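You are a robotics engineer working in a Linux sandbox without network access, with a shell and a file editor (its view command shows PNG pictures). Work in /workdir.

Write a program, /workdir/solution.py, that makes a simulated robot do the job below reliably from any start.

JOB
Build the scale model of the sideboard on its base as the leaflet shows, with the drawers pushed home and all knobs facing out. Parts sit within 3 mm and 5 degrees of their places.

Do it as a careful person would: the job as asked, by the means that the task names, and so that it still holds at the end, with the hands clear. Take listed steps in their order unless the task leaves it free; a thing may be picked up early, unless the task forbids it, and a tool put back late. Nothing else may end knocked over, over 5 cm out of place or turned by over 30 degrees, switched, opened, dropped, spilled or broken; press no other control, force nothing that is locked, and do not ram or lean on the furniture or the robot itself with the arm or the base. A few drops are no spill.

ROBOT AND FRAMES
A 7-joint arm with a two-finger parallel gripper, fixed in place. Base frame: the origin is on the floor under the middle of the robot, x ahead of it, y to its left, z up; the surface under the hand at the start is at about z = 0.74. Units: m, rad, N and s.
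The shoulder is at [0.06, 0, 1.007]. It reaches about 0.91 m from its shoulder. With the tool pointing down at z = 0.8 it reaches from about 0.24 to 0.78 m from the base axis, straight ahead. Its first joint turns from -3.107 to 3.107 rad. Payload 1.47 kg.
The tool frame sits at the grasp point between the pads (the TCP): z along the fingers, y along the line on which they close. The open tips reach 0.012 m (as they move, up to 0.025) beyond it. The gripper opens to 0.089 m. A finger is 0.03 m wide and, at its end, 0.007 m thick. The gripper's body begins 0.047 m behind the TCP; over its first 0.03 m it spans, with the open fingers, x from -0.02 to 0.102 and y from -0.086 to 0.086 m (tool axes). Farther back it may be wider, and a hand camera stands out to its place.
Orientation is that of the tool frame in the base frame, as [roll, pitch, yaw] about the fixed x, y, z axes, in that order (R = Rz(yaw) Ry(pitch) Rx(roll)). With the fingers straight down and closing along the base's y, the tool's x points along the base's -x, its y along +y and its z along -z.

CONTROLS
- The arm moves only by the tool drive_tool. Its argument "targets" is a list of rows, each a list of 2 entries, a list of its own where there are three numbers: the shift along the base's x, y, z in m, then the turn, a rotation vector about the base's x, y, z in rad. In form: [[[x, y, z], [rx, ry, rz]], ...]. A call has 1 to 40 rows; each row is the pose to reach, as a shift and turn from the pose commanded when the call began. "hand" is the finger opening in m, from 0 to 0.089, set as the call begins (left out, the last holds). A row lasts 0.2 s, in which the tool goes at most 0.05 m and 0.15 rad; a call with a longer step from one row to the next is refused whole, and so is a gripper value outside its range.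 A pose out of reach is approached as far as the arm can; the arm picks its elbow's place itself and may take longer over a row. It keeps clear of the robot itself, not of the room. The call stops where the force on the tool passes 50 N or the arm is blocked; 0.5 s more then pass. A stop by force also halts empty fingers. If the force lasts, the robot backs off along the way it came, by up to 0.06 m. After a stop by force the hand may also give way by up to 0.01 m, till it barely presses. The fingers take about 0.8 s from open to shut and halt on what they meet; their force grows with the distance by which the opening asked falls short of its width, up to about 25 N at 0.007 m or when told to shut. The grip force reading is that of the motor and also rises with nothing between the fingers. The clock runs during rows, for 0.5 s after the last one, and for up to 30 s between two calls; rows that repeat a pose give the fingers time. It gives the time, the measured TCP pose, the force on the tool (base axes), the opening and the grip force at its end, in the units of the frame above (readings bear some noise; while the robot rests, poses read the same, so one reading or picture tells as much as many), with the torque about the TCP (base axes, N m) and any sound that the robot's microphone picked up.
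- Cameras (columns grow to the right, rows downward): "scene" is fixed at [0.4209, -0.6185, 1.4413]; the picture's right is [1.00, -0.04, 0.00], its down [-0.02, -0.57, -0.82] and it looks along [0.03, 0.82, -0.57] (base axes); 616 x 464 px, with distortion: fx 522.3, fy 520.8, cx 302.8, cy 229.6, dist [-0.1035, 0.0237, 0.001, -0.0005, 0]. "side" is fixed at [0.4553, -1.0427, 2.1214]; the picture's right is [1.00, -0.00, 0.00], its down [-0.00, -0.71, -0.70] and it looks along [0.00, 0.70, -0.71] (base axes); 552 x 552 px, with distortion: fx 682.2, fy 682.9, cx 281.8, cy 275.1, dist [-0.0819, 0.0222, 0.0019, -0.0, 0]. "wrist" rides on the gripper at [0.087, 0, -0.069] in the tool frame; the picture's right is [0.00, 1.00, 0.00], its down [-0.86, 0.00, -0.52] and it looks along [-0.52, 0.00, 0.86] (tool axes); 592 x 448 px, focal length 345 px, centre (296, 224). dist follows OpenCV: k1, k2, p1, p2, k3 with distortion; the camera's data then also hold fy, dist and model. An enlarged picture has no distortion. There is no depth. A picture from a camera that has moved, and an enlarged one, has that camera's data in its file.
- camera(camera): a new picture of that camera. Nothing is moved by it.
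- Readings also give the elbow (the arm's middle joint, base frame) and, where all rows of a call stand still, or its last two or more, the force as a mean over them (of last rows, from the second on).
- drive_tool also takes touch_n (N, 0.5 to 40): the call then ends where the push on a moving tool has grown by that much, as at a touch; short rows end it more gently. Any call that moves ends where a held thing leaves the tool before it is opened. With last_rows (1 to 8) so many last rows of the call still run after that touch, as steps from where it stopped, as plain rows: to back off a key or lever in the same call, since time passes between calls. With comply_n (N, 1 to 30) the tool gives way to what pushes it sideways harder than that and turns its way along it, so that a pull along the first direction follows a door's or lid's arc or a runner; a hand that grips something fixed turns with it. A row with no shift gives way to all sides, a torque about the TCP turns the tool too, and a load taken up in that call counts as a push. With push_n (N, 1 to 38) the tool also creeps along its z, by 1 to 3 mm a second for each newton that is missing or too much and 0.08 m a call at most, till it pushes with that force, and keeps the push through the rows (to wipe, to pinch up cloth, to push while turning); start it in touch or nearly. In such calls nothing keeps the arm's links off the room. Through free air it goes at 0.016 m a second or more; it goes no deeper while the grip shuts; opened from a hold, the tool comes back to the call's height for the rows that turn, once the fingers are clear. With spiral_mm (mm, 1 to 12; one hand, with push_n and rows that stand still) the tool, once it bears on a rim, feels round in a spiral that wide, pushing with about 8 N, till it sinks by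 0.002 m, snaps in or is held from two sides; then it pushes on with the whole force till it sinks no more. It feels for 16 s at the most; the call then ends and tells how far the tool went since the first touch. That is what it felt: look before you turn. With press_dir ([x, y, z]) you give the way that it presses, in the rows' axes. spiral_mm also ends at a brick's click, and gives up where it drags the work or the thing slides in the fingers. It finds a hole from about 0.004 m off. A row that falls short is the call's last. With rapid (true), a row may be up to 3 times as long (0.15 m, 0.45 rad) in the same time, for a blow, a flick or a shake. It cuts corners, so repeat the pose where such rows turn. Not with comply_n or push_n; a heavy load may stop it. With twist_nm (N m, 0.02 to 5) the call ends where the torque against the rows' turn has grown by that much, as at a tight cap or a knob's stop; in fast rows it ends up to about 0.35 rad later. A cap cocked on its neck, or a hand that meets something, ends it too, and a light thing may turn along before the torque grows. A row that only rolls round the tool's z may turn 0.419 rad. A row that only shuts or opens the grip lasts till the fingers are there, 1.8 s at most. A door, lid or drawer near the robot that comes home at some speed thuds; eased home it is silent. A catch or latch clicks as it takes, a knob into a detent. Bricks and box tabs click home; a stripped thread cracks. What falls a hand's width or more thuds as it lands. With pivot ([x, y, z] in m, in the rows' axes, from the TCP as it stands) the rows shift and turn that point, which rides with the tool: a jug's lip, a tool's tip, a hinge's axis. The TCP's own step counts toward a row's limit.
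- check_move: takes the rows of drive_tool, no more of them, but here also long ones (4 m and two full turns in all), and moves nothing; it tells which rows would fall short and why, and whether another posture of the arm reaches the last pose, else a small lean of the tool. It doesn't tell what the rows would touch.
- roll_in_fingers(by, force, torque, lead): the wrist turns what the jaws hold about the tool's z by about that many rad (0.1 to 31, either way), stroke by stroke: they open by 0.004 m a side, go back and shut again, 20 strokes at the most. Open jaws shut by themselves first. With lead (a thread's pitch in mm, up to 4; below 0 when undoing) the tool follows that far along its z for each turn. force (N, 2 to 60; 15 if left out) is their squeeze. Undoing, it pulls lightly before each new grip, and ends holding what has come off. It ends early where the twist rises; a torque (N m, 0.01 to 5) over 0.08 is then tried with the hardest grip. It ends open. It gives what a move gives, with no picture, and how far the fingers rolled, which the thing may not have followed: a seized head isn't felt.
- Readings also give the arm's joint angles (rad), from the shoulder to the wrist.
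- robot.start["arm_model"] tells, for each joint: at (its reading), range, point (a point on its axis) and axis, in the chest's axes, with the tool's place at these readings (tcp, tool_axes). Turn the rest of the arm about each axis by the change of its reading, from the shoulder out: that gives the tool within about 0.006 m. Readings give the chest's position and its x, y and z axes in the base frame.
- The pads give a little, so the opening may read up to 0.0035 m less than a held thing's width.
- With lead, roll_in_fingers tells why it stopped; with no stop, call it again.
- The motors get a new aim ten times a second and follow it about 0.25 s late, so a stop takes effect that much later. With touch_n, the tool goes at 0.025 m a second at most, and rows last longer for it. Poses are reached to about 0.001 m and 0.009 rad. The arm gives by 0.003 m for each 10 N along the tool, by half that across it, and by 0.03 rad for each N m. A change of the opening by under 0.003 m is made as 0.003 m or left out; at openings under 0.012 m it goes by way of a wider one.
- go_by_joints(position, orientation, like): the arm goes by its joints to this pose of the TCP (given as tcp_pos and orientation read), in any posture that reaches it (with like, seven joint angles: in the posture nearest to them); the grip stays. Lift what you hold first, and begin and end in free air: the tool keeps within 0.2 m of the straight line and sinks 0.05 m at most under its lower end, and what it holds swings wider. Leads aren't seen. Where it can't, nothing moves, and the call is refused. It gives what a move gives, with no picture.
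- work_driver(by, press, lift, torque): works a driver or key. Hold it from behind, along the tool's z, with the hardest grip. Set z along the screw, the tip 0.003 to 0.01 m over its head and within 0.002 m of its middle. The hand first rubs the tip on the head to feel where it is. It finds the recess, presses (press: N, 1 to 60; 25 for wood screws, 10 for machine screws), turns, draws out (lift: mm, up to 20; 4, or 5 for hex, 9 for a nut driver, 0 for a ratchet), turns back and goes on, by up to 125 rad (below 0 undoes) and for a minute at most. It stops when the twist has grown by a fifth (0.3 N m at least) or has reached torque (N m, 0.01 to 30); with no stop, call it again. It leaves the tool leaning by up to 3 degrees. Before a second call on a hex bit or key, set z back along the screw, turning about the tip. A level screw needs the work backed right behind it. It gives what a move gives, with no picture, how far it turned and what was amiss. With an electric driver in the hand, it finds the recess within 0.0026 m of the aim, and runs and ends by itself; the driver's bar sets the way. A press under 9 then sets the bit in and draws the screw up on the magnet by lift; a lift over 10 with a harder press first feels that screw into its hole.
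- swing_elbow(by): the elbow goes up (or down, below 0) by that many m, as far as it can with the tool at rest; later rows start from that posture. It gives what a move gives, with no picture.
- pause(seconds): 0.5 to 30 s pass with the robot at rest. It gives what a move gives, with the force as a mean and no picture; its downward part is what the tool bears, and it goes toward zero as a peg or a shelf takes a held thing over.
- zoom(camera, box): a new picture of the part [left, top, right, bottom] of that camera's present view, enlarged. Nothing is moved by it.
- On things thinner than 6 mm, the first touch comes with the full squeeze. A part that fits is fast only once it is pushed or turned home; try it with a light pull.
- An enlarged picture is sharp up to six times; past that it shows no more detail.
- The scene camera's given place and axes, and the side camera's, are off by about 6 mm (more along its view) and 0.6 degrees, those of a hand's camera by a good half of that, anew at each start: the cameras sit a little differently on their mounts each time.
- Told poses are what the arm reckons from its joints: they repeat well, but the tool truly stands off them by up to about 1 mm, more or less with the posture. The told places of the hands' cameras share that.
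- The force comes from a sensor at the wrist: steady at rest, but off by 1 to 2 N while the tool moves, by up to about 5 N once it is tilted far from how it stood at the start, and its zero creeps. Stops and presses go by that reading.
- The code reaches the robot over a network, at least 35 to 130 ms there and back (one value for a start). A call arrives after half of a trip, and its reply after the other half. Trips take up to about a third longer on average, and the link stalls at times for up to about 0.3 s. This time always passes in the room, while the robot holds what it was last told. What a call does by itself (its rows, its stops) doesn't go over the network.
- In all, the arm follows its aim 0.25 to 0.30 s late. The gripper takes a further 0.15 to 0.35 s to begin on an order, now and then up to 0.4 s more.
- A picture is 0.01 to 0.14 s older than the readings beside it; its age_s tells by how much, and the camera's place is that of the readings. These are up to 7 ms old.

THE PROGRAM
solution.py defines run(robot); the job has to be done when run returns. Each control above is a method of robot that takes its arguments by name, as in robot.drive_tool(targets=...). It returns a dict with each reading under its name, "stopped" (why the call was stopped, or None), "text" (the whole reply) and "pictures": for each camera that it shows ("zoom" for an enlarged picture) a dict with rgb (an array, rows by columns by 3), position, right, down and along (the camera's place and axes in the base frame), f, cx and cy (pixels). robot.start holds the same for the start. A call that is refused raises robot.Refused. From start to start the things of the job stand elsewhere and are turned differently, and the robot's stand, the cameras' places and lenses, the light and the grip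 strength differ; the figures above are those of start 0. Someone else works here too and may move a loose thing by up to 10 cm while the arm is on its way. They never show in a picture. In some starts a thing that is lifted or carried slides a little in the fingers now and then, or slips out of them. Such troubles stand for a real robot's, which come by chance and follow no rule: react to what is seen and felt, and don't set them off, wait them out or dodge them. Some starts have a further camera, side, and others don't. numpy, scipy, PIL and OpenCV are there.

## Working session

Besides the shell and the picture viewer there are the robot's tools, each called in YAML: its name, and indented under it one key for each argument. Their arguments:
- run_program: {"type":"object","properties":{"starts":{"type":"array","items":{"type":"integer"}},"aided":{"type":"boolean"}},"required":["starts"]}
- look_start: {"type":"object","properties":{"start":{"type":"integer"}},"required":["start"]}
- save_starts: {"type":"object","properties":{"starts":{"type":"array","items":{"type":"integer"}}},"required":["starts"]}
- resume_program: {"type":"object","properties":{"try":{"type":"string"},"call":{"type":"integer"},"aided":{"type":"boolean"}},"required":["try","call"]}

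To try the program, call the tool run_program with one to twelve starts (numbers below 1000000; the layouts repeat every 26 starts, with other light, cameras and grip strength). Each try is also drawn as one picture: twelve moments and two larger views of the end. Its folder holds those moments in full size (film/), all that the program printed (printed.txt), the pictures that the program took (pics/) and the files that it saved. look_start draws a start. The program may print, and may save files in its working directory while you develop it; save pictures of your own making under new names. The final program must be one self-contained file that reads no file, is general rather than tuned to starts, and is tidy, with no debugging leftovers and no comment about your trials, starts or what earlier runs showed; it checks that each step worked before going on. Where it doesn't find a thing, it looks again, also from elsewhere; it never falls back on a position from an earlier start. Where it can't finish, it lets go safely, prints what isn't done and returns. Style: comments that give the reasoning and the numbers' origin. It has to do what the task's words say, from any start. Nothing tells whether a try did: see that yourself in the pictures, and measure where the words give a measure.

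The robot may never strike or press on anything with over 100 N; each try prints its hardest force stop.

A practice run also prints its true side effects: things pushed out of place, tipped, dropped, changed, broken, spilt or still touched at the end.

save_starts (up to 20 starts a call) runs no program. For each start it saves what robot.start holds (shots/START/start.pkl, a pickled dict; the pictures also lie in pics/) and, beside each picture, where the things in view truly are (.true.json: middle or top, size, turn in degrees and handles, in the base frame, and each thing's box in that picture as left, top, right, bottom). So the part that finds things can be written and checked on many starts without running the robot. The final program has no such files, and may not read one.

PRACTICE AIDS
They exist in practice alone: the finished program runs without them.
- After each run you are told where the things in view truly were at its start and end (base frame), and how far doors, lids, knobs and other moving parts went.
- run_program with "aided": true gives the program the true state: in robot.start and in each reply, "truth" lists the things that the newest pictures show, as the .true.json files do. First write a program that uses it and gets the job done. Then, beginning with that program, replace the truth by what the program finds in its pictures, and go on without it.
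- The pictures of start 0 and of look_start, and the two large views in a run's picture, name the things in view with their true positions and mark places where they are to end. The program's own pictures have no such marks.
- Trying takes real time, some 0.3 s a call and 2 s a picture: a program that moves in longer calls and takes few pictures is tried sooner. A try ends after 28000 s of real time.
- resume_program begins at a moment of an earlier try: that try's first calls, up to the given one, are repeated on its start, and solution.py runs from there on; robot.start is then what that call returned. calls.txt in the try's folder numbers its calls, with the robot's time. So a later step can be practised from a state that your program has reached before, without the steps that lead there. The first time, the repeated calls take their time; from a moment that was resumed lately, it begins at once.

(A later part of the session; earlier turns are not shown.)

```bash
cd /workdir && cat src/a_geom.py src/b_vision.py
```

```text
"""Builds the scale model of the sideboard as its leaflet shows.

Every part is known as a set of boxes. A part is located by laying the edges of those boxes
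over the edges in the hand camera's pictures: where it lies, again just before the fingers
close, in the hand over its place, and once more when it has been let go. The same boxes keep
the hand clear of everything on the bench. Parts go in by touch, and the depth that they reach
tells whether they are seated.

Lengths are in mm and poses are 4 x 4 matrices; metres appear only in the calls to the robot.
The model's frame stands on the middle of its base: x to the right as seen from the front,
y to the back, z up. The front is the side that faces the robot, as the leaflet does.
"""
import contextlib
import functools
import itertools

import cv2
import numpy as np
from scipy.spatial import cKDTree
from scipy.spatial.transform import Rotation

TABLE = 740.0
X, Y, Z = np.eye(3)


class Trouble(Exception):
    """A step did not work out; the message says which and how."""


# ---------------------------------------------------------------------------- poses

def pose(shift=(0, 0, 0), turn=(0, 0, 0)):
    """A pose from a shift and a rotation vector."""
    result = np.eye(4)
    result[:3, :3] = cv2.Rodrigues(np.array(turn, float))[0]
    result[:3, 3] = shift
    return result


def spin(axis, degrees):
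    return pose(turn=np.radians(degrees) * np.asarray(axis, float))


def inverse(frame):
    return np.linalg.inv(frame)


def apply(frame, points):
    return np.asarray(points, float) @ frame[:3, :3].T + frame[:3, 3]


def shifted(frame, shift):
    """The pose moved along the robot's axes."""
    return pose(shift) @ frame


def turn_of(frame):
    return Rotation.from_matrix(frame[:3, :3]).as_rotvec()


def angle_between(first, second):
    return np.degrees(np.linalg.norm(turn_of(first @ inverse(second))))


def distance(first, second):
    return np.linalg.norm(first[:3, 3] - second[:3, 3])


def turned(frame, point, axis, degrees):
    """The pose turned about an axis through a point."""
    return pose(point) @ spin(axis, degrees) @ pose(-point) @ frame


def line(start, goal, step):
    """Poses along a straight line, up to step apart and within the 0.15 rad that a row may turn."""
    turn = turn_of(goal @ inverse(start))
    count = int(np.ceil(max(distance(goal, start) / step, np.linalg.norm(turn) / 0.14, 1)))
    return [pose(start[:3, 3] + share * (goal - start)[:3, 3], share * turn) @ pose(turn=turn_of(start))
            for share in np.arange(1, count + 1) / count]


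def heading(vector):
    return np.degrees(np.arctan2(vector[1], vector[0]))


def wrapped(degrees):
    return (degrees + 180.0) % 360.0 - 180.0


# ---------------------------------------------------------------------------- shapes

def block(x, y, z, chamfer=0.2, upright_chamfer=None):
    """A box; each extent is a width about zero or a pair of limits.

    Edges that are not chamfered are rounded by about 0.2 mm. A chamfer of None marks a box
    that only stands in for a round thing and has no edges to look for.
    """
    limits = np.array([sorted(e) if np.ndim(e) else (-e / 2, e / 2) for e in (x, y, z)], float)
    return limits[:, 0], limits[:, 1], chamfer, chamfer if upright_chamfer is None else upright_chamfer


class Solids:
    """Boxes somewhere in the room, as things that hide others or stand in the way."""

    def __init__(self, axes=(), centres=(), halves=()):
        self.axes = np.reshape(axes, (-1, 3, 3))
        self.centres = np.reshape(centres, (-1, 3))
        self.halves = np.reshape(halves, (-1, 3))

    @classmethod
    def of(cls, blocks):
        low, high = (np.array([b[k] for b in blocks]) for k in (0, 1))
        return cls([np.eye(3)] * len(low), (low + high) / 2, (high - low) / 2)

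    def __add__(self, other):
        return Solids(np.r_[self.axes, other.axes], np.r_[self.centres, other.centres],
                      np.r_[self.halves, other.halves])

    def at(self, frame):
        return Solids(frame[:3, :3] @ self.axes, apply(frame, self.centres), self.halves)

    def grown(self, margin):
        return Solids(self.axes, self.centres, self.halves + margin)

    def corners(self):
        signs = np.array(list(itertools.product((-1, 1), repeat=3)))
        return self.centres[:, None] + np.einsum("mij,mkj->mki", self.axes, self.halves[:, None] * signs)

    def span(self, direction):
        """The least and the greatest coordinate along a direction."""
        along = self.corners() @ direction
        return along.min(), along.max()

    def local(self, points):
        """The points in the frame of each box, by box and point."""
        return (points[None] - self.centres[:, None]) @ self.axes

    def contain(self, points):
        return (np.abs(self.local(points)) <= self.halves[:, None]).all(2).any(0)

    def hide(self, points, eyes):
        """For each point, whether a box cuts the line from it to the eye."""
        start = self.local(points)
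        way = self.local(np.atleast_2d(eyes)) - start
        way[np.abs(way) < 1e-9] = 1e-9
        first, second = ((s * self.halves[:, None] - start) / way for s in (-1, 1))
        enter, leave = np.minimum(first, second).max(2), np.maximum(first, second).min(2)
        return ((enter < leave) & (leave > 0) & (enter < 1)).any(0)

    def gap(self, other, enough=60.0):
        """The least gap between the two sets, from their separating axes; below 0 they overlap."""
        between = other.centres[None] - self.centres[:, None]
        radii = np.linalg.norm(self.halves, axis=1)[:, None] + np.linalg.norm(other.halves, axis=1)
        i, j = np.nonzero(np.linalg.norm(between, axis=2) - radii < enough)
        if not len(i):
            return enough
        mine, theirs = self.axes[i].transpose(0, 2, 1), other.axes[j].transpose(0, 2, 1)
        crossed = np.cross(mine[:, :, None], theirs[:, None]).reshape(-1, 9, 3)
        length = np.linalg.norm(crossed, axis=2, keepdims=True)
        crossed = np.where(length > 1e-3, crossed / np.maximum(length, 1e-3), mine[:, :1])
        axes = np.concatenate([mine, theirs, crossed], axis=1)
        apart = (np.abs(axes @ between[i, j, :, None]) - np.abs(axes @ self.axes[i]) @ self.halves[i, :, None]
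                 - np.abs(axes @ other.axes[j]) @ other.halves[j, :, None])
        return min(enough, apart.max(1).min())


class Shape:
    """A rigid thing made of boxes, with points spread along its outer edges.

    Holes are sunk into it and marks are painted on it; both only add edges.
    """

    def __init__(self, blocks, holes=(), marks=(), spacing=3.0):
        self.solids = Solids.of(blocks)
        filled, hollow = Solids.of([*blocks, *marks]), Solids.of(holes)
        quadrants = np.array(list(itertools.product((-1, 1), repeat=2)))
        found = {}
        for low, high, *chamfers in [*blocks, *holes, *marks]:
            for axis in range(3 if chamfers[0] is not None else 0):
                across = np.delete(np.eye(3), axis, axis=0)
                length, chamfer = high[axis] - low[axis], chamfers[axis == 2]
                count = max(2, round(length / spacing))
                for quadrant in quadrants if length > 0.5 else ():
                    points = np.tile(np.where(quadrant @ across > 0, high, low), (count, 1))
                    points[:, axis] = low[axis] + chamfer + (length - 2 * chamfer) * (np.arange(count) + 0.5) / count
                    # An outer edge has wood in just one of the four quadrants round it.
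                    probes = points + 0.1 * (quadrants @ across)[:, None]
                    wood = np.array([filled.contain(p) & ~hollow.contain(p) for p in probes])
                    for k in np.flatnonzero(wood.sum(0) == 1):
                        normals = -quadrants[wood[:, k].argmax()][:, None] * across
                        found[tuple(points[k].round(1))] = (points[k], np.eye(3)[axis], normals, chamfer, length)
        self.points, self.tangents, self.normals, self.chamfers, lengths = map(np.array, zip(*found.values()))
        # Short edges fix what long ones leave free, so they must not be outvoted.
        self.weights = np.minimum(1.0, np.sqrt(12.0 / lengths))

    @classmethod
    def joined(cls, members):
        """Several shapes, each with its pose, to be fitted as one."""
        whole = cls.__new__(cls)
        whole.solids = sum((shape.solids.at(frame) for shape, frame in members), Solids())
        whole.points = np.concatenate([apply(frame, shape.points) for shape, frame in members])
        whole.tangents = np.concatenate([shape.tangents @ frame[:3, :3].T for shape, frame in members])
        whole.normals = np.concatenate([shape.normals @ frame[:3, :3].T for shape, frame in members])
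        whole.chamfers = np.concatenate([shape.chamfers for shape, _ in members])
        whole.weights = np.concatenate([shape.weights for shape, _ in members])
        return whole


class Thing:
    """A shape at a pose in the robot's frame."""

    def __init__(self, shape, frame):
        self.shape, self.frame = shape, frame

    def solids(self):
        return self.shape.solids.at(self.frame)


def solids_of(things):
    return sum((thing.solids() for thing in things), Solids())


# ---------------------------------------------------------------------------- the hand

WIDEST = 89.0
# The camera's nominal mount in the tool frame: columns are its right, down and along.
MOUNT = pose((86.7, 0, -69.3), (0, -np.arcsin(0.517), 0)) @ spin(Z, 90)


def tip_reach(opening):
    """How far the tips lie beyond the TCP: the fingers swing on 55 mm links (fitted by touch)."""
    return np.sqrt(55.0 ** 2 - (opening / 2 - 10) ** 2) - 30.0


def fingers(opening):
    """Pads, their backing, knuckles and links in the tool frame, from pictures of the hand."""
    tip, blocks = tip_reach(opening), []
    for side in (-1, 1):
        for width, thickness, near, far in ((30, 7, 0, 38), (17, 13, 7, 50), (26, 20, 36, 55), (24, 36, 46, 60),
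                                            (24, min(50, 86.5 - opening / 2), 58, 110)):
            blocks.append(block(width, (side * opening / 2, side * (opening / 2 + thickness)), (tip - far, tip - near)))
    return Solids.of(blocks)


# Palm, gripper with wrist, and the camera on its bracket.
HAND_BODY = Solids.of([block(46, 100, (-85, -47)), block((-60, 45), 100, (-290, -85)), block((45, 112), 50, (-140, -47))])


def hand(opening):
    return fingers(opening) + HAND_BODY


def touching(tool, way, solids):
    """The tool, moved along the way to where its shut fingers, coming from afar, first touch the solids."""
    tool, tips = shifted(tool, -150 * way), fingers(0.0)
    for _ in range(80):
        gap = tips.at(tool).gap(solids)
        if gap < 0.02:
            break
        tool = shifted(tool, gap * way)
    return tool
# ---------------------------------------------------------------------------- pictures

def edge_field(image):
    """Edge direction (as a doubled angle) times a strength that saturates at 1.

    Gradients count relative to the brightness, so that shade and exposure matter little. Steps
    under about 3 % a pixel, such as wood grain and noise, stay weak.
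    """
    image = cv2.GaussianBlur(image, (0, 0), 0.7)
    scale = 8 * (image.mean(2, keepdims=True) + 40)
    gx, gy = cv2.Sobel(image, cv2.CV_32F, 1, 0) / scale, cv2.Sobel(image, cv2.CV_32F, 0, 1) / scale
    xx, yy, xy = (gx * gx).mean(2), (gy * gy).mean(2), (gx * gy).mean(2)
    field = np.dstack([xx - yy, 2 * xy]) / (xx + yy + 0.03 ** 2)[..., None]
    return cv2.GaussianBlur(field.astype(np.float32), (0, 0), 0.6)


def doubled(normals):
    return np.stack([normals[..., 0] ** 2 - normals[..., 1] ** 2, 2 * normals[..., 0] * normals[..., 1]], axis=-1)


def told_camera(picture):
    frame = np.eye(4)
    frame[:3, :3] = Rotation.from_matrix(np.c_[picture["right"], picture["down"], picture["along"]]).as_matrix()
    frame[:3, 3] = 1000 * np.asarray(picture["position"])
    return frame


class Lens:
    """How the camera really sits, as a correction to its told pose; shared by all views."""

    def __init__(self):
        self.offset = np.eye(4)


class View:
    """One picture; robot holds the parts of the robot that may be in its way."""

    def __init__(self, picture, lens, robot=Solids()):
        self.image = picture["rgb"].astype(np.float32)
        self.size = np.array(self.image.shape[1::-1])
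        self.focal, self.centre = picture["f"], np.array([picture["cx"], picture["cy"]])
        self.told, self.lens, self.robot = told_camera(picture), lens, robot

    @property
    def camera(self):
        return self.told @ self.lens.offset

    def pixels(self, seen):
        """Array coordinates of points that are given in the camera's frame."""
        return seen[..., :2] / np.maximum(seen[..., 2:], 1.0) * self.focal + self.centre - 0.5

    def shows(self, points, blockers):
        seen = apply(inverse(self.camera), points)
        pixels = self.pixels(seen)
        shown = (seen[:, 2] > 10) & (pixels > 3).all(1) & (pixels < self.size - 4).all(1)
        shown[shown] = ~(blockers + self.robot).hide(points[shown], self.camera[:3, 3])
        return shown

    def colours(self, points):
        where = self.pixels(apply(inverse(self.camera), points)).astype(np.float32)
        return cv2.remap(self.image, where[None], None, cv2.INTER_LINEAR)[0]

    def edges(self, shape, frame, blockers):
        """The shape's edge points that show: their places on it, normals in the picture, weights."""
        to_camera = inverse(self.camera) @ frame
        towards = inverse(to_camera)[:3, 3] - shape.points
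        towards /= np.linalg.norm(towards, axis=1, keepdims=True)
        facing = np.einsum("nkj,nj->nk", shape.normals, towards)
        use = (facing.max(1) > 0.03) & (np.abs((towards * shape.tangents).sum(1)) < 0.985)
        outside = shape.points + 0.25 * shape.normals.sum(1)
        use[use] = self.shows(apply(frame, outside[use]), blockers + shape.solids.at(frame))
        normals, facing = shape.normals[use], facing[use]
        # A chamfer has two edges. The one that shows best is the outline, or else the one
        # beside the face that looks up less, since the light comes from above.
        lit = normals @ frame[2, :3]
        outline = facing.min(1) < 0
        darker = np.where(np.abs(lit[:, 0] - lit[:, 1]) > 0.3, lit.argmin(1), facing.argmin(1))
        on_face = np.where(outline, np.where(facing.sum(1) > 0, facing.argmin(1), facing.argmax(1)), darker)
        points = shape.points[use] - shape.chamfers[use, None] * normals[np.arange(len(normals)), 1 - on_face]
        along = self.pixels(apply(to_camera, points + shape.tangents[use])) - self.pixels(apply(to_camera, points))
        along /= np.linalg.norm(along, axis=1, keepdims=True) + 1e-9
        return points, along[:, ::-1] * (1, -1), shape.weights[use]

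    def crossings(self, seen, normals, reach):
        """The four strongest picture edges within reach (mm) of each point, along its normal."""
< truncated lines 347-398 >
....1) / 2
        middle = np.clip((low + high) / 2, half, whole.size - half)
        box = np.r_[middle - half, middle + half].round().astype(int).tolist()
        return self.robot.zoom(camera=self.name, box=box)["pictures"]["zoom"]


# ---------------------------------------------------------------------------- fitting shapes

class Fit:
    """A fitted pose; score is the share of the shown edges that the pictures bear out."""

    def __init__(self, frame, score=0.0, shown=0.0):
        self.frame, self.score, self.shown = frame, score, shown

    @property
    def evidence(self):
        """Borne edges count for the fit and missed ones against it; chance bears out up to half."""
        return self.shown * (self.score - 0.55)


def leeway(x, y, z, about_x, about_y, about_z):
    """Spreads of a pose in mm and degrees, as a vector in mm and radians."""
    return np.r_[x, y, z, np.radians([about_x, about_y, about_z])]


def refine(views, shape, start, spread, blockers, pivot=None, reaches=(2.0, 1.0, 0.6), calibrate=False):
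    """Moves the shape until its edges lie on those in the pictures.

    spread is how far it may be from start, along and about the axes of pivot (the robot's axes
    at the shape's origin by default). With calibrate, the camera's seat is fitted as well.
    """
    pivot = pose(start[:3, 3]) if pivot is None else pivot
    seat = leeway(5, 5, 5, 0.6, 0.6, 0.6) if calibrate else np.full(6, 1e-6)
    prior = np.diag(1 / np.r_[spread, seat] ** 2)
    lens, first_seat = views[0].lens, views[0].lens.offset
    change, frame = np.zeros(12), start
    for reach in reaches:
        found = []
        for view in views:
            points, normals, weights = view.edges(shape, frame, blockers)
            if len(points) > 3:
                seen = apply(inverse(view.camera) @ frame, points)
                found.append((view, points, normals, weights, *view.crossings(seen, normals, reach)))
        if not found:
            return Fit(start)
        for width in reach * np.array([0.6, 0.5, 0.4, 0.3, 0.25]):
            normal, right, borne, shown = prior.copy(), -prior @ change, 0.0, 0.0
            for view, points, normals, weights, places, strengths in found:
                seen = apply(inverse(view.camera) @ frame, points)
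                pixel = seen[:, 2:] / view.focal
                misses = (places - (view.pixels(seen) * normals).sum(1, keepdims=True)) * pixel
                trust = strengths / (1 + (misses / np.maximum(width, 0.7 * pixel)) ** 2) ** 2
                pick = np.arange(len(points)), trust.argmax(1)
                # Errors along one edge are alike, so each point is given a generous 0.3 mm.
                weight = weights * trust[pick] / (0.3 ** 2 + pixel[:, 0] ** 2)
                slope = np.c_[normals, -(normals * seen[:, :2]).sum(1) / seen[:, 2]]
                pivoted = slope @ (inverse(view.camera) @ pivot)[:3, :3]
                lever = apply(inverse(pivot) @ frame, points) - change[:3]
                rows = np.c_[pivoted, np.cross(lever, pivoted), -slope, -np.cross(seen, slope)]
                normal += rows.T @ (weight[:, None] * rows)
                right += rows.T @ (weight * misses[pick])
                hit = (np.abs(misses) < np.maximum(0.4, pixel)) * np.minimum(1.0, 2 * strengths)
                borne, shown = borne + weights @ hit.max(1), shown + weights.sum()
            change += np.linalg.solve(normal, right)
            frame = pivot @ pose(change[:3], change[3:6]) @ inverse(pivot) @ start
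            if calibrate:
                lens.offset = first_seat @ pose(change[6:9], change[9:])
    return Fit(frame, borne / shown, shown)


def search(views, shape, start, spans, blockers, pivot=None, step=1.0, keep=3):
    """Tries a grid of poses within spans of start (as in refine) and gives the best distinct ones."""
    pivot = pose(start[:3, 3]) if pivot is None else pivot
    to_pivot = inverse(pivot) @ start
    seen = [(view, *view.edges(shape, start, blockers)) for view in views]
    seen = [entry for entry in seen if len(entry[1]) > 3]
    if not seen:
        return []
    lever = np.linalg.norm(apply(to_pivot, np.concatenate([entry[1] for entry in seen])), axis=1)
    steps = np.r_[[step] * 3, [1.5 * step / np.percentile(lever, 85)] * 3]
    grids = [s * np.arange(-int(span / s), int(span / s) + 1) for span, s in zip(spans, steps)]
    shifts = np.array(list(itertools.product(*grids[:3])))
    turns = np.array(list(itertools.product(*grids[3:])))
    scores = np.zeros((len(turns), len(shifts)))
    for view, *edges in seen:
        points, normals, weights = (column[::len(edges[0]) // 250 + 1] for column in edges)
        to_camera = inverse(view.camera) @ pivot
        points = apply(to_pivot, points)
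        shrink = min(1.0, 1.3 / step * np.median(apply(to_camera, points)[:, 2]) / view.focal)
        field = edge_field(cv2.resize(view.image, None, fx=shrink, fy=shrink, interpolation=cv2.INTER_AREA))
        wanted = doubled(normals) * weights[:, None]
        for k, turn in enumerate(turns):
            moved = apply(to_camera @ pose(turn=turn), points) + (shifts @ to_camera[:3, :3].T)[:, None]
            where = ((view.pixels(moved) + 0.5) * shrink - 0.5).astype(np.float32)
            scores[k] += np.einsum("snk,nk->s", cv2.remap(field, where, None, cv2.INTER_LINEAR), wanted)
    best = []
    for index in np.argsort(-scores, axis=None)[:300]:
        change = np.r_[shifts[index % len(shifts)], turns[index // len(shifts)]]
        if len(best) < keep and all(np.abs((change - other) / steps).max() > 2.5 for other in best):
            best.append(change)
    return [pivot @ pose(change[:3], change[3:]) @ to_pivot for change in best]


def locate(views, shape, start, spans, spread, blockers, pivot=None, step=1.0):
    """Search, then refine; gives the fit that the pictures bear out best."""
    guesses = search(views, shape, start, spans, blockers, pivot, step)
    fits = [refine(views, shape, guess, spread, blockers, pivot, (2 * step, 1.0, 0.6)) for guess in guesses]
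    return max(fits, key=lambda fit: fit.score, default=Fit(start))


class Strays:
    """The edges in a set of views that none of the known things accounts for."""

    def __init__(self, views, middle, known):
        self.views, self.fields, self.scales, self.known = views, [], [], solids_of(known)
        for view in views:
            # At 1.5 mm a pixel, a board's two faces still have an edge each.
            scale = min(1.0, np.linalg.norm(middle - view.camera[:3, 3]) / view.focal / 1.5)
            field = edge_field(cv2.resize(view.image, None, fx=scale, fy=scale, interpolation=cv2.INTER_AREA))
            explained = np.zeros(field.shape[:2], np.uint8)
            for thing in known:
                points = view.edges(thing.shape, thing.frame, self.known)[0]
                for pixel in (view.pixels(apply(inverse(view.camera) @ thing.frame, points)) + 0.5) * scale:
                    cv2.circle(explained, pixel.astype(int).tolist(), 2, 1, -1)
            self.fields.append(field * (explained == 0)[..., None])
            self.scales.append(scale)

    def sample(self, points, blur):
        """For each view: its camera's axes, the points as it sees them, and the edge field there."""
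        for view, field, scale in zip(self.views, self.fields, self.scales):
            seen = apply(inverse(view.camera), points)
            where = ((view.pixels(seen) + 0.5) * scale - 0.5).astype(np.float32)
            yield view.camera[:3, :3], seen, cv2.remap(cv2.GaussianBlur(field, (0, 0), blur), where, None, cv2.INTER_LINEAR)

    def lines(self, points, count):
        """Those of the points that most surely lie on an edge, and its direction at each.

        An edge in a picture puts the true one in a plane through the camera. On a true edge the
        planes of all views share one direction.
        """
        spread = 0.0
        for axes, seen, value in self.sample(points, 0.5):
            angle = np.arctan2(value[..., 1], value[..., 0]) / 2
            normals = np.dstack([np.cos(angle), np.sin(angle)])
            planes = np.dstack([normals, -(normals * seen[..., :2]).sum(2) / seen[..., 2]]) @ axes.T
            spread = spread + np.einsum("mn,mni,mnj->mnij", np.linalg.norm(value, axis=2) / (planes ** 2).sum(2), planes, planes)
        spread, points = spread.reshape(-1, 3, 3), points.reshape(-1, 3)
        strong = np.argsort(-np.trace(spread, axis1=1, axis2=2))[:10 * count]
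        strong = strong[~self.known.grown(1.0).contain(points[strong])]
        sizes, directions = np.linalg.eigh(spread[strong])
        best = np.argsort(sizes @ (10, -2, -1))[:count]
        return points[strong[best]], directions[best, :, 0]

    def support(self, shape, turns, shifts, blur):
        """How well a box lies on them at each pose. It needs edges that run two ways, in several views."""
        sample = np.linspace(0, len(shape.points) - 1, 64).astype(int)
        axes, total = turns.as_matrix().transpose(0, 2, 1), 0.0
        for camera, seen, value in self.sample(shape.points[sample] @ axes + shifts[:, None], blur):
            ahead = shape.tangents[sample] @ axes @ camera
            along = ahead[..., :2] - seen[..., :2] * ahead[..., 2:] / seen[..., 2:]
            total = total - (value * doubled(along)).sum(2) / ((along ** 2).sum(2) + 0.05)
        ways = np.sqrt(np.maximum(total, 0) ** 2 @ shape.tangents[sample])
        return ways.sum(1) ** 2 - (ways ** 2).sum(1)

    def poses(self, shape, low, high, allowed):
        """Likely poses of a box that lies any way round between the corners low and high.

        Each first guess has one of its edges on a found line. The better ones climb by small changes.
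        """
        random = np.random.default_rng(0)
        points, directions = self.lines(random.uniform(low, high, (800, 1000, 3)), 3000)
        found, edge = random.integers(len(points), size=60000), random.integers(len(shape.points), size=60000)
        between = np.cross(shape.tangents[edge], directions[found])
        between *= (np.arccos((shape.tangents[edge] * directions[found]).sum(1)) / np.linalg.norm(between, axis=1))[:, None]
        turns = Rotation.from_rotvec(directions[found] * random.uniform(0, 2 * np.pi, (len(found), 1))) * Rotation.from_rotvec(between)
        shifts = points[found] - turns.apply(shape.points[edge])
        for keep, brood, blur, step in ((1500, 1, 2.0, 0), (300, 20, 1.6, 5), (100, 60, 1.2, 4), (40, 100, 0.8, 3), (40, 100, 0.6, 1.5)):
            parents = np.repeat(np.arange(len(shifts)), brood)
            # Steps come in all sizes, and the first child of each parent is its copy.
            size = step * random.uniform(size=(len(parents), 1)) * (np.arange(len(parents)) % brood > 0)[:, None]
            turns = turns[parents] * Rotation.from_rotvec(size * random.normal(0, 0.025, (len(parents), 3)))
            shifts = shifts[parents] + size * random.normal(size=(len(parents), 3))
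            scores = np.concatenate([self.support(shape, turns[k:k + 6000], shifts[k:k + 6000], blur)
                                     for k in range(0, len(shifts), 6000)])
            chosen = []
            for k in (brood * np.arange(len(scores) // brood) + scores.reshape(-1, brood).argmax(1))[
                    np.argsort(-scores.reshape(-1, brood).max(1))]:
                crowd = (np.linalg.norm(shifts[chosen] - shifts[k], axis=1) < 8).sum()
                if crowd <= keep // 100 and allowed(pose(shifts[k], turns[int(k)].as_rotvec())):
                    chosen.append(k)
                    if len(chosen) == keep:
                        break
            turns, shifts = turns[chosen], shifts[chosen]
        return [pose(shift, turn) for shift, turn in zip(shifts, turns.as_rotvec())]


class Plan:
    """A rectangle of the bench in which shapes are looked for at any place and heading."""

    PIXEL = 2.0

    def __init__(self, views, frame, xs, ys):
        self.views, self.frame, self.fields = views, frame, {}
        self.size = (int((xs[1] - xs[0]) / self.PIXEL), int((ys[1] - ys[0]) / self.PIXEL))
        self.ground = np.c_[self.PIXEL * frame[:2, :2], apply(frame, (xs[0], ys[0], 0))[:2]]

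    def field(self, height):
        """Edges at this height agree between the views; those at other heights smear out."""
        if height not in self.fields:
            plans = [view.plan(self.ground, self.size, height) for view in self.views]
            total = sum(edge_field(image) * valid[..., None] for image, valid in plans)
            count = np.maximum(sum(valid for _, valid in plans), 1)[..., None]
            self.fields[height] = cv2.GaussianBlur((total / count).astype(np.float32), (0, 0), 0.8)
        return self.fields[height]

    def candidates(self, shape, rest, count, headings=360):
        """The likeliest poses of the shape when it rests as in rest, by the edges of its top faces."""
        points, tangents = apply(rest, shape.points), shape.tangents @ rest[:3, :3].T
        above = apply(rest, shape.points + 0.25 * shape.normals.sum(1))
        top = ((shape.normals @ rest[2, :3]).max(1) > 0.4) & (np.abs(tangents[:, 2]) < 0.2)
        top &= ~shape.solids.at(rest).hide(above, above + 500 * Z) & (points[:, 2] > TABLE + 2)
        levels = []
        while top.any() and len(levels) < 2:
            level = max((top & (np.abs(points[:, 2] - z) < 5.5) for z in np.unique(points[top, 2].round())), key=np.sum)
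            if not levels or level.sum() > 0.3 * levels[0].sum():
                levels.append(level)
            top &= ~level
        radius = np.linalg.norm(points[:, :2], axis=1).max()
        half = int(radius / self.PIXEL) + 2
        best, best_heading = np.full(self.size[::-1], -1.0), np.zeros(self.size[::-1])
        for angle in np.linspace(0, headings, int(np.radians(headings) * radius / 4.0), endpoint=False):
            turn, score = spin(Z, angle)[:2, :2], 0.0
            for level in levels:
                kernel = np.zeros((2 * half + 1, 2 * half + 1, 2), np.float32)
                cells = np.round(points[level, :2] @ turn.T / self.PIXEL).astype(int) + half
                np.add.at(kernel, (cells[:, 1], cells[:, 0]), -doubled(tangents[level, :2] @ turn.T))
                field = self.field(round(np.median(points[level, 2])))
                score = score + sum(cv2.filter2D(field[..., k], -1, kernel[..., k], borderType=cv2.BORDER_CONSTANT)
                                    for k in (0, 1))
            best_heading[score > best] = angle
            best = np.maximum(best, score)
        peaks = np.argwhere((best == cv2.dilate(best, np.ones((7, 7)))) & (best > 0))
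        peaks = sorted(peaks, key=lambda peak: -best[tuple(peak)])[:count]
        offset = heading(self.frame[:3, 0])
        return [pose((*self.ground @ (column, row, 1), 0)) @ spin(Z, offset + best_heading[row, column]) @ rest
                for row, column in peaks]
```

```bash
cd /workdir && sed -n 80,142p src/b_vision.py; cat src/c_arm.py
```

```text
        along = self.pixels(apply(to_camera, points + shape.tangents[use])) - self.pixels(apply(to_camera, points))
        along /= np.linalg.norm(along, axis=1, keepdims=True) + 1e-9
        return points, along[:, ::-1] * (1, -1), shape.weights[use]

    def crossings(self, seen, normals, reach):
        """The four strongest picture edges within reach (mm) of each point, along its normal."""
        pixels = self.pixels(seen)
        span = max(reach * self.focal / np.median(seen[:, 2]), 3.0)
        step = max(span / 12, 0.5)
        offsets = step * np.arange(-round(span / step) - 2, round(span / step) + 3)
        image = cv2.GaussianBlur(self.image, (0, 0), max(0.6, 0.7 * step))
        across = pixels[:, None] + offsets[:, None] * normals[:, None]
        sideways = max(1.5, step) * (normals[:, ::-1] * (1, -1))[:, None]
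        profile = sum(cv2.remap(image, (across + k * sideways).astype(np.float32), None, cv2.INTER_LINEAR,
                                borderMode=cv2.BORDER_REPLICATE) for k in (-1, 0, 1)) / 3
        slope = np.sqrt(((profile[:, 2:] - profile[:, :-2]) ** 2).mean(2)) * max(1.0, 1 / step)
        before, here, after = slope[:, :-2], slope[:, 1:-1], slope[:, 2:]
        strength = np.where((here > before) & (here >= after), here / (profile[:, 2:-2].mean(2) + 40), 0)
        vertex = offsets[2:-2] + step * 0.5 * (before - after) / np.minimum(before - 2 * here + after, -1e-6)
        best = np.argsort(-strength, axis=1)[:, :4]
        strength = np.take_along_axis(strength, best, 1)
        strength = np.where(strength > 0.03, strength ** 2 / (strength ** 2 + 0.08 ** 2), 0)
        return (pixels * normals).sum(1, keepdims=True) + np.take_along_axis(vertex, best, 1), strength

    def plan(self, ground, size, height):
        """The picture laid out on a level plane; ground maps the plan's pixels to the robot's x, y."""
        columns, rows = np.meshgrid(np.arange(size[0]), np.arange(size[1]))
        points = np.dstack([np.dstack([columns, rows, np.ones_like(rows)]) @ ground.T, np.full(rows.shape, height)])
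        where = self.pixels(apply(inverse(self.camera), points)).astype(np.float32)
        free = np.ones(self.image.shape[:2], np.uint8)
        for corners in self.robot.grown(3.0).corners():
            seen = apply(inverse(self.camera), corners)
            if seen[:, 2].min() > 10:
                cv2.fillConvexPoly(free, cv2.convexHull(self.pixels(seen).astype(np.int32)), 0)
        valid = cv2.erode(cv2.remap(free, where, None, cv2.INTER_NEAREST), np.ones((5, 5)))
        return cv2.remap(self.image, where, None, cv2.INTER_LINEAR), valid


class Camera:
    """One of the cameras. The fixed ones distort, except in enlarged pictures, so they always enlarge."""

    def __init__(self, robot, name):
        self.robot, self.name, self.lens = robot, name, Lens()
        self.whole = View(robot.start["pictures"][name], self.lens)

    def picture(self, frame, points, margin):
        """A picture from the told pose, enlarged as far as it holds the points with a margin (mm)."""
        whole = self.whole
        low, high = np.zeros(2), whole.size
        seen = apply(inverse(frame @ self.lens.offset), np.reshape(points, (-1, 3)))
        seen = seen[seen[:, 2] > 20]
        if len(seen):
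            pixels, rim = whole.pixels(seen), margin * whole.focal / seen[:, 2:]
            low, high = np.clip([(pixels - rim).min(0), (pixels + rim).max(0)], 0, whole.size)
        zoom = np.clip((whole.size / np.maximum(high - low, 1)).min(), 1.0, 6.0)
        if zoom < 1.1 and self.name == "wrist":
            return self.robot.camera(camera=self.name)["pictures"][self.name]
        half = whole.size / max(zoom, 1.1) / 2
        middle = np.clip((low + high) / 2, half, whole.size - half)
        box = np.r_[middle - half, middle + half].round().astype(int).tolist()
        return self.robot.zoom(camera=self.name, box=box)["pictures"]["zoom"]


# ---------------------------------------------------------------------------- the arm

OUT_OF_REACH = "out of reach"


class Kinematics:
    """The arm's joints, from the model that the robot gives at the start."""

    def __init__(self, start):
        model, chest = start["arm_model"], np.eye(4)
        chest[:3, :3] = np.transpose(start["chest axes"])
        chest[:3, 3] = 1000 * np.array(start["chest position"])
        self.zero, self.limits = np.array(model["at"]), np.array(model["range"])
        self.points = apply(chest, 1000 * np.array(model["point"]))
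        self.axes = np.array(model["axis"]) @ chest[:3, :3].T
        self.axes /= np.linalg.norm(self.axes, axis=1, keepdims=True)
        self.tool = chest @ pose(1000 * np.array(model["tcp"]),
                                 Rotation.from_matrix(np.transpose(model["tool_axes"])).as_rotvec())
        self.shoulder = self.points[1]
        # The sixth joint can be as far from the shoulder as the straight arm is long. It lies
        # behind the TCP and off the tool's axis, on the side that the last joint turns it to.
        self.length = np.linalg.norm(self.points[3] - self.shoulder) + np.linalg.norm(self.points[5] - self.points[3])
        wrist = apply(inverse(self.tool), self.points[5])
        self.behind, self.aside = -wrist[2], np.hypot(*wrist[:2])

    def spare_reach(self, tool):
        """How much further the arm could stretch with the tool at this pose."""
        shoulder = apply(inverse(tool), self.shoulder)
        return self.length - np.hypot(np.hypot(*shoulder[:2]) - self.aside, shoulder[2] + self.behind)

    def forearm(self, tool):
        """A bar from the wrist halfway to the shoulder. The elbow may swing to the side, but is never much lower."""
        wrist = apply(tool, -self.behind * Z)
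        back = self.shoulder - wrist
        return Solids(np.linalg.qr(np.c_[back, Z, X])[0], wrist + back / 4, (np.linalg.norm(back) / 4 + 40, 65, 100))

    def within_reach(self, tool):
        """The pose, drawn in towards the robot as far as is needed to reach it."""
        inward = (self.shoulder - tool[:3, 3]) * (1, 1, 0)
        for share in np.arange(0, 0.6, 0.004):
            if self.spare_reach(shifted(tool, share * inward)) > 3:
                break
        return shifted(tool, share * inward)

    def forward(self, angles):
        turns = Rotation.from_rotvec(self.axes * (angles - self.zero)[:, None]).as_matrix()
        frame, link, points, axes = np.eye(4), np.eye(4), [], []
        for point, axis, turn in zip(self.points, self.axes, turns):
            points.append(apply(frame, point))
            axes.append(frame[:3, :3] @ axis)
            link[:3, :3], link[:3, 3] = turn, point - turn @ point
            frame = frame @ link
        return frame @ self.tool, np.array(points), np.array(axes)

    def polar(self, tool):
        """Bearing and radius about the first joint, height, then the tool's roll and lean.

        A roll of 0 has the camera on the far side. The last joint follows the roll, and cannot
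        pass through 180 degrees, where the camera faces the robot.
        """
        out = tool[:3, 3] - self.shoulder
        relative = spin(Z, -heading(out)) @ tool @ spin(X, 180)
        lean = np.cross(Z, relative[:3, 2])
        lean *= np.arccos(np.clip(relative[2, 2], -1, 1)) / (np.linalg.norm(lean) + 1e-12)
        roll = heading((pose(turn=-lean) @ relative)[:3, 0])
        return np.array([heading(out), np.hypot(*out[:2]), tool[2, 3], roll, *np.degrees(lean[:2])])

    def from_polar(self, polar):
        bearing, radius, height, roll, *lean = polar
        return (pose((*self.shoulder[:2], height)) @ spin(Z, bearing) @ pose((radius, 0, 0), np.radians([*lean, 0]))
                @ spin(Z, roll) @ spin(X, 180))

    def posture(self, tool):
        """Joint angles for the pose with the elbow straight up, or None."""
        if self.spare_reach(tool) < 2:
            return None
        bearing, _, _, roll, *_ = self.polar(tool)
        angles, free = np.array([np.radians(bearing), 0.2, 0, 1.5, 0, 1.3, -np.radians(roll)]), [0, 1, 3, 4, 5, 6]
        for _ in range(40):
            reached, points, axes = self.forward(angles)
            # A radian is weighed as 300 mm, about the length of the hand.
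            error = np.r_[tool[:3, 3] - reached[:3, 3], 300 * turn_of(tool @ inverse(reached))]
            if np.linalg.norm(error) < 0.3:
                inside = (angles > self.limits[:, 0] + 0.05) & (angles < self.limits[:, 1] - 0.05)
                return angles if inside.all() else None
            slope = np.r_[np.cross(axes, reached[:3, 3] - points).T, 300 * axes.T][:, free]
            step = slope.T @ np.linalg.solve(slope @ slope.T + 25 * np.eye(6), error)
            angles[free] += step * min(1.0, 0.5 / np.abs(step).max())
        return None

    def strain(self, tool):
        """0 for an easy pose; it grows near the limits of reach and roll and with a straight wrist."""
        angles = self.posture(tool)
        # The arm turns its wrist over rather than bend it backwards, and may then run into a joint's end.
        if angles is None or abs(angles[6]) > 2.85 or angles[5] < 0.1:
            return np.inf
        return (max(0.0, 1 - self.spare_reach(tool) / 15) + 2 * max(0.0, abs(angles[6]) - 2.3)
                + 8 * max(0.0, 0.35 - angles[5]) + max(0.0, abs(angles[4]) - 1.2))


class Arm:
    """Moves the hand and takes its pictures.

    Poses are kept in the frame that the camera's told pose implies: that reading has no noise,
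    while the TCP's reading has a small steady offset from it and some noise.
    """

    def __init__(self, robot):
        self.robot, self.joints, self.camera = robot, Kinematics(robot.start), Camera(robot, "wrist")
        # The reading has 0.15 mm of noise; its offset may be 0.7 mm and the mount's 3 mm.
        self.bias, self.normal, self.right = np.zeros(3), np.diag(np.repeat([0.15 / 0.7, 0.15 / 3], 3) ** 2), np.zeros(6)
        self.read(robot.start)
        self.anchor(robot.start["pictures"]["wrist"])

    def read(self, reply):
        self.reading = pose(1000 * np.array(reply["tcp_pos"]), Rotation.from_euler("xyz", reply["orientation"]).as_rotvec())
        self.at = shifted(self.reading, self.bias)
        self.opening = 1000 * reply["gripper_width"]
        self.angles = np.array(reply["joint angles"])
        self.force = np.array(reply["contact_force"])

    def anchor(self, picture):
        """Takes the pose at which the picture was taken as the one that the next rows start from.

        The reading's offset stays put in the room and the mount's turns with the tool, so least
        squares over all pictures tell them apart.
        """
        tool = told_camera(picture) @ inverse(MOUNT)
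        rows = np.c_[np.eye(3), tool[:3, :3]]
        self.normal += rows.T @ rows
        self.right += rows.T @ (tool - self.reading)[:3, 3]
        self.bias, mount = np.linalg.solve(self.normal, self.right).reshape(2, 3)
        self.at = self.aim = tool @ pose(-mount)

    def look(self, points=()):
        """A view of the hand camera, enlarged to the points."""
        picture = self.camera.picture(self.at @ MOUNT, points, 12.0)
        self.anchor(picture)
        return View(picture, self.camera.lens, fingers(self.opening).grown(0.7).at(self.at))

    def solids(self):
        """The hand, and the links as bars 130 mm thick: what the arm hides from the fixed cameras."""
        points = self.joints.forward(self.angles)[1]
        whole = hand(self.opening).at(self.at)
        for start, end in itertools.pairwise([points[1] - 300 * Z, points[1], points[3], points[5]]):
            axes = np.linalg.qr(np.c_[end - start, X, Y])[0]
            whole += Solids(axes, (start + end) / 2, (np.linalg.norm(end - start) / 2 + 50, 65, 65))
        return whole

    def follow(self, path, **options):
        """Drives through the poses; gives the reason if the robot stops on the way."""
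        path = list(path)
        while path:
            rows = []
            # A call has 40 rows at most, and a rotation vector is only clear below half a turn.
            while path and len(rows) < 40 and angle_between(path[0], self.aim) < 170:
                last = path.pop(0)
                rows.append([((last[:3, 3] - self.aim[:3, 3]) / 1000).tolist(), turn_of(last @ inverse(self.aim)).tolist()])
            reply = self.robot.drive_tool(targets=rows, **options)
            self.read(reply)
            if reply["stopped"] or OUT_OF_REACH in reply["text"]:
                self.aim = self.at
                if "left the tool" in (reply["stopped"] or ""):
                    raise Trouble("the part slipped out of the fingers")
                return reply["stopped"] or OUT_OF_REACH
            self.aim = last
        return None

    def go(self, goal, step=45.0, **options):
        """A straight move; the repeated last row lets the arm, which follows late, come to rest."""
        return self.follow(line(self.aim, goal, step) + [goal], **options)

    def feel(self, goal, force=5.0):
        """A straight move that ends at a touch; gives how far short of the goal it ended.

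        A stop takes effect 0.25 s late, so the first and last 9 mm, where touches are due, go at
        7.5 mm/s. 5 N is well above the sensor's error of 2 N and too little to shift a held part.
        """
        way = goal[:3, 3] - self.aim[:3, 3]
        way /= np.linalg.norm(way)
        rows = line(self.aim, goal, 1.5)
        rows = rows[:6] + rows[6:-6][2::3] + rows[6:][-6:]
        if not self.follow(rows + [goal], touch_n=force):
            return 0.0
        left = max(0.0, (goal - self.at)[:3, 3] @ way)
        self.aim = shifted(goal, -left * way)
        return left

    def rub(self, path, force, **options):
        """Follows the path while pressing down; the first rows give the force time to build up."""
        self.follow([self.aim] * 3 + path, push_n=force, press_dir=[0, 0, -1], **options)
        self.aim = self.at

    def grip(self, opening):
        self.follow([self.aim], hand=opening / 1000)

    def rise(self, height):
        """Goes straight up, as far as the arm's reach allows."""
        path = [self.aim]
        for rise in np.arange(40, height + 40 - self.aim[2, 3], 40):
            path += line(path[-1], self.joints.within_reach(shifted(self.aim, rise * Z)), 48.0)
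        self.follow(path)

    def unfold(self):
        """Goes by the joints, high over the bench, into the posture with the elbow up and the camera on the far side."""
        bearing = self.joints.polar(self.aim)[0]
        self.rise(TABLE + 420)
        for limit, radius in itertools.product((70, 35, 0), (520, 440)):
            goal = self.joints.from_polar([np.clip(bearing, -limit, limit), radius, TABLE + 460, 0, 0, 0])
            try:
                self.read(self.robot.go_by_joints(
                    position=(goal[:3, 3] / 1000).tolist(), like=self.joints.posture(goal).tolist(),
                    orientation=Rotation.from_matrix(goal[:3, :3]).as_euler("xyz").tolist()))
            except self.robot.Refused:
                continue
            self.aim = self.at
            return

    def routes(self, goal):
        """Ways to the goal: up, round the first joint and down; the low and direct ones first."""
        first, last = self.joints.polar(self.aim), self.joints.polar(goal)
        for rise, radius in sorted(itertools.product(range(0, 330, 20), (2000, 520, 400)),
                                   key=lambda way: way[0] + 60 * (way[1] < 2000) + 30 * (way[1] < 500)):
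            corners = [first]
            for end, inward in ((first, False), (first, True), (last, True), (last, False)):
                corner = end.copy()
                corner[2] = max(first[2], last[2]) + rise
                corner[1] = min(end[1], radius) if inward else end[1]
                corners.append(corner)
            corners.append(last)
            path = [self.aim]
            for start, end in zip(corners, corners[1:]):
                change = np.abs(end - start)
                length = np.linalg.norm([np.radians(change[0]) * max(start[1], end[1]), change[1], change[2]])
                turn = abs((end - start)[0] + (end - start)[3]) + np.hypot(*change[4:])
                count = int(np.ceil(max(length / 42, turn / 7.5) - 0.01))
                for k in range(1, count + 1):
                    between = self.joints.within_reach(self.joints.from_polar(start + (end - start) * k / count))
                    path += line(path[-1], between, 48.0)
                # A repeated row keeps the arm, which follows late, from cutting the corner.
                path += path[-1:] * (count > 0)
            yield path + line(path[-1], goal, 48.0)

    def free_route(self, goal, body, obstacles):
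        def room(tool):
            return (body.at(tool) + self.joints.forearm(tool)).gap(obstacles, 25.0)

        def clear(tool, margin):
            return room(tool) > min([margin] + [gap - 1.5 + 0.5 * np.linalg.norm((tool - end)[:2, 3]) for end, gap in ends])

        ends = [(end, room(end)) for end in (self.aim, goal)]
        # 20 mm covers tracking and the obstacles' uncertainty; less has to do right over the ends and in tight spots.
        for margin in (20.0, 6.0, 0.0):
            for path in self.routes(goal):
                if all(clear(tool, margin) for start, end in itertools.pairwise(path) for tool in line(start, end, 22.0)):
                    return path[1:]
        raise Trouble("there is no free way for the hand")

    def travel(self, goal, obstacles, load=None, opening=None):
        """Goes to the goal through free air, with the load (in the tool frame) clear of everything."""
        body, options = hand(self.opening) + (load or Solids()), {}
        if opening is not None:
            body, options = body + fingers(opening), {"hand": opening / 1000}
        # The elbow wanders, as the third joint shows, until the first joint is at its end.
        for wound_up in (load is None and abs(self.angles[2]) > 0.7, True):
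            if wound_up:
                self.unfold()
            stopped = self.follow(self.free_route(goal, body, obstacles), **options)
            if stopped != OUT_OF_REACH:
                break
        if stopped:
            raise Trouble(f"the arm stopped on its way: {stopped}")

    def view_poses(self, point, away, obstacles, rolls=(0, 45, -45, 90, -90, 135, -135), slants=(0, 15, 31, -15, -30)):
        """Poses from which the camera sees the point; the easy ones, and those listed early, first."""
        options = []
        for (rank, slant), (order, roll) in itertools.product(enumerate(slants), enumerate(rolls)):
            upright = spin(Z, heading(point - self.joints.shoulder) + roll) @ spin(X, 180)
            tool = upright @ spin(Y, np.degrees(np.arcsin(-MOUNT[0, 2])) - slant)
            tool = shifted(tool, point - apply(tool @ MOUNT, (0, 0, away)))
            if (hand(WIDEST).at(tool) + self.joints.forearm(tool)).gap(obstacles) > 20:
                options.append((0.3 * rank + 0.05 * order + self.joints.strain(tool), tool))
        tools = [tool for cost, tool in sorted(options, key=lambda option: option[0]) if cost < np.inf]
        if not tools:
            raise Trouble("the camera cannot get over the spot")
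        return tools
```

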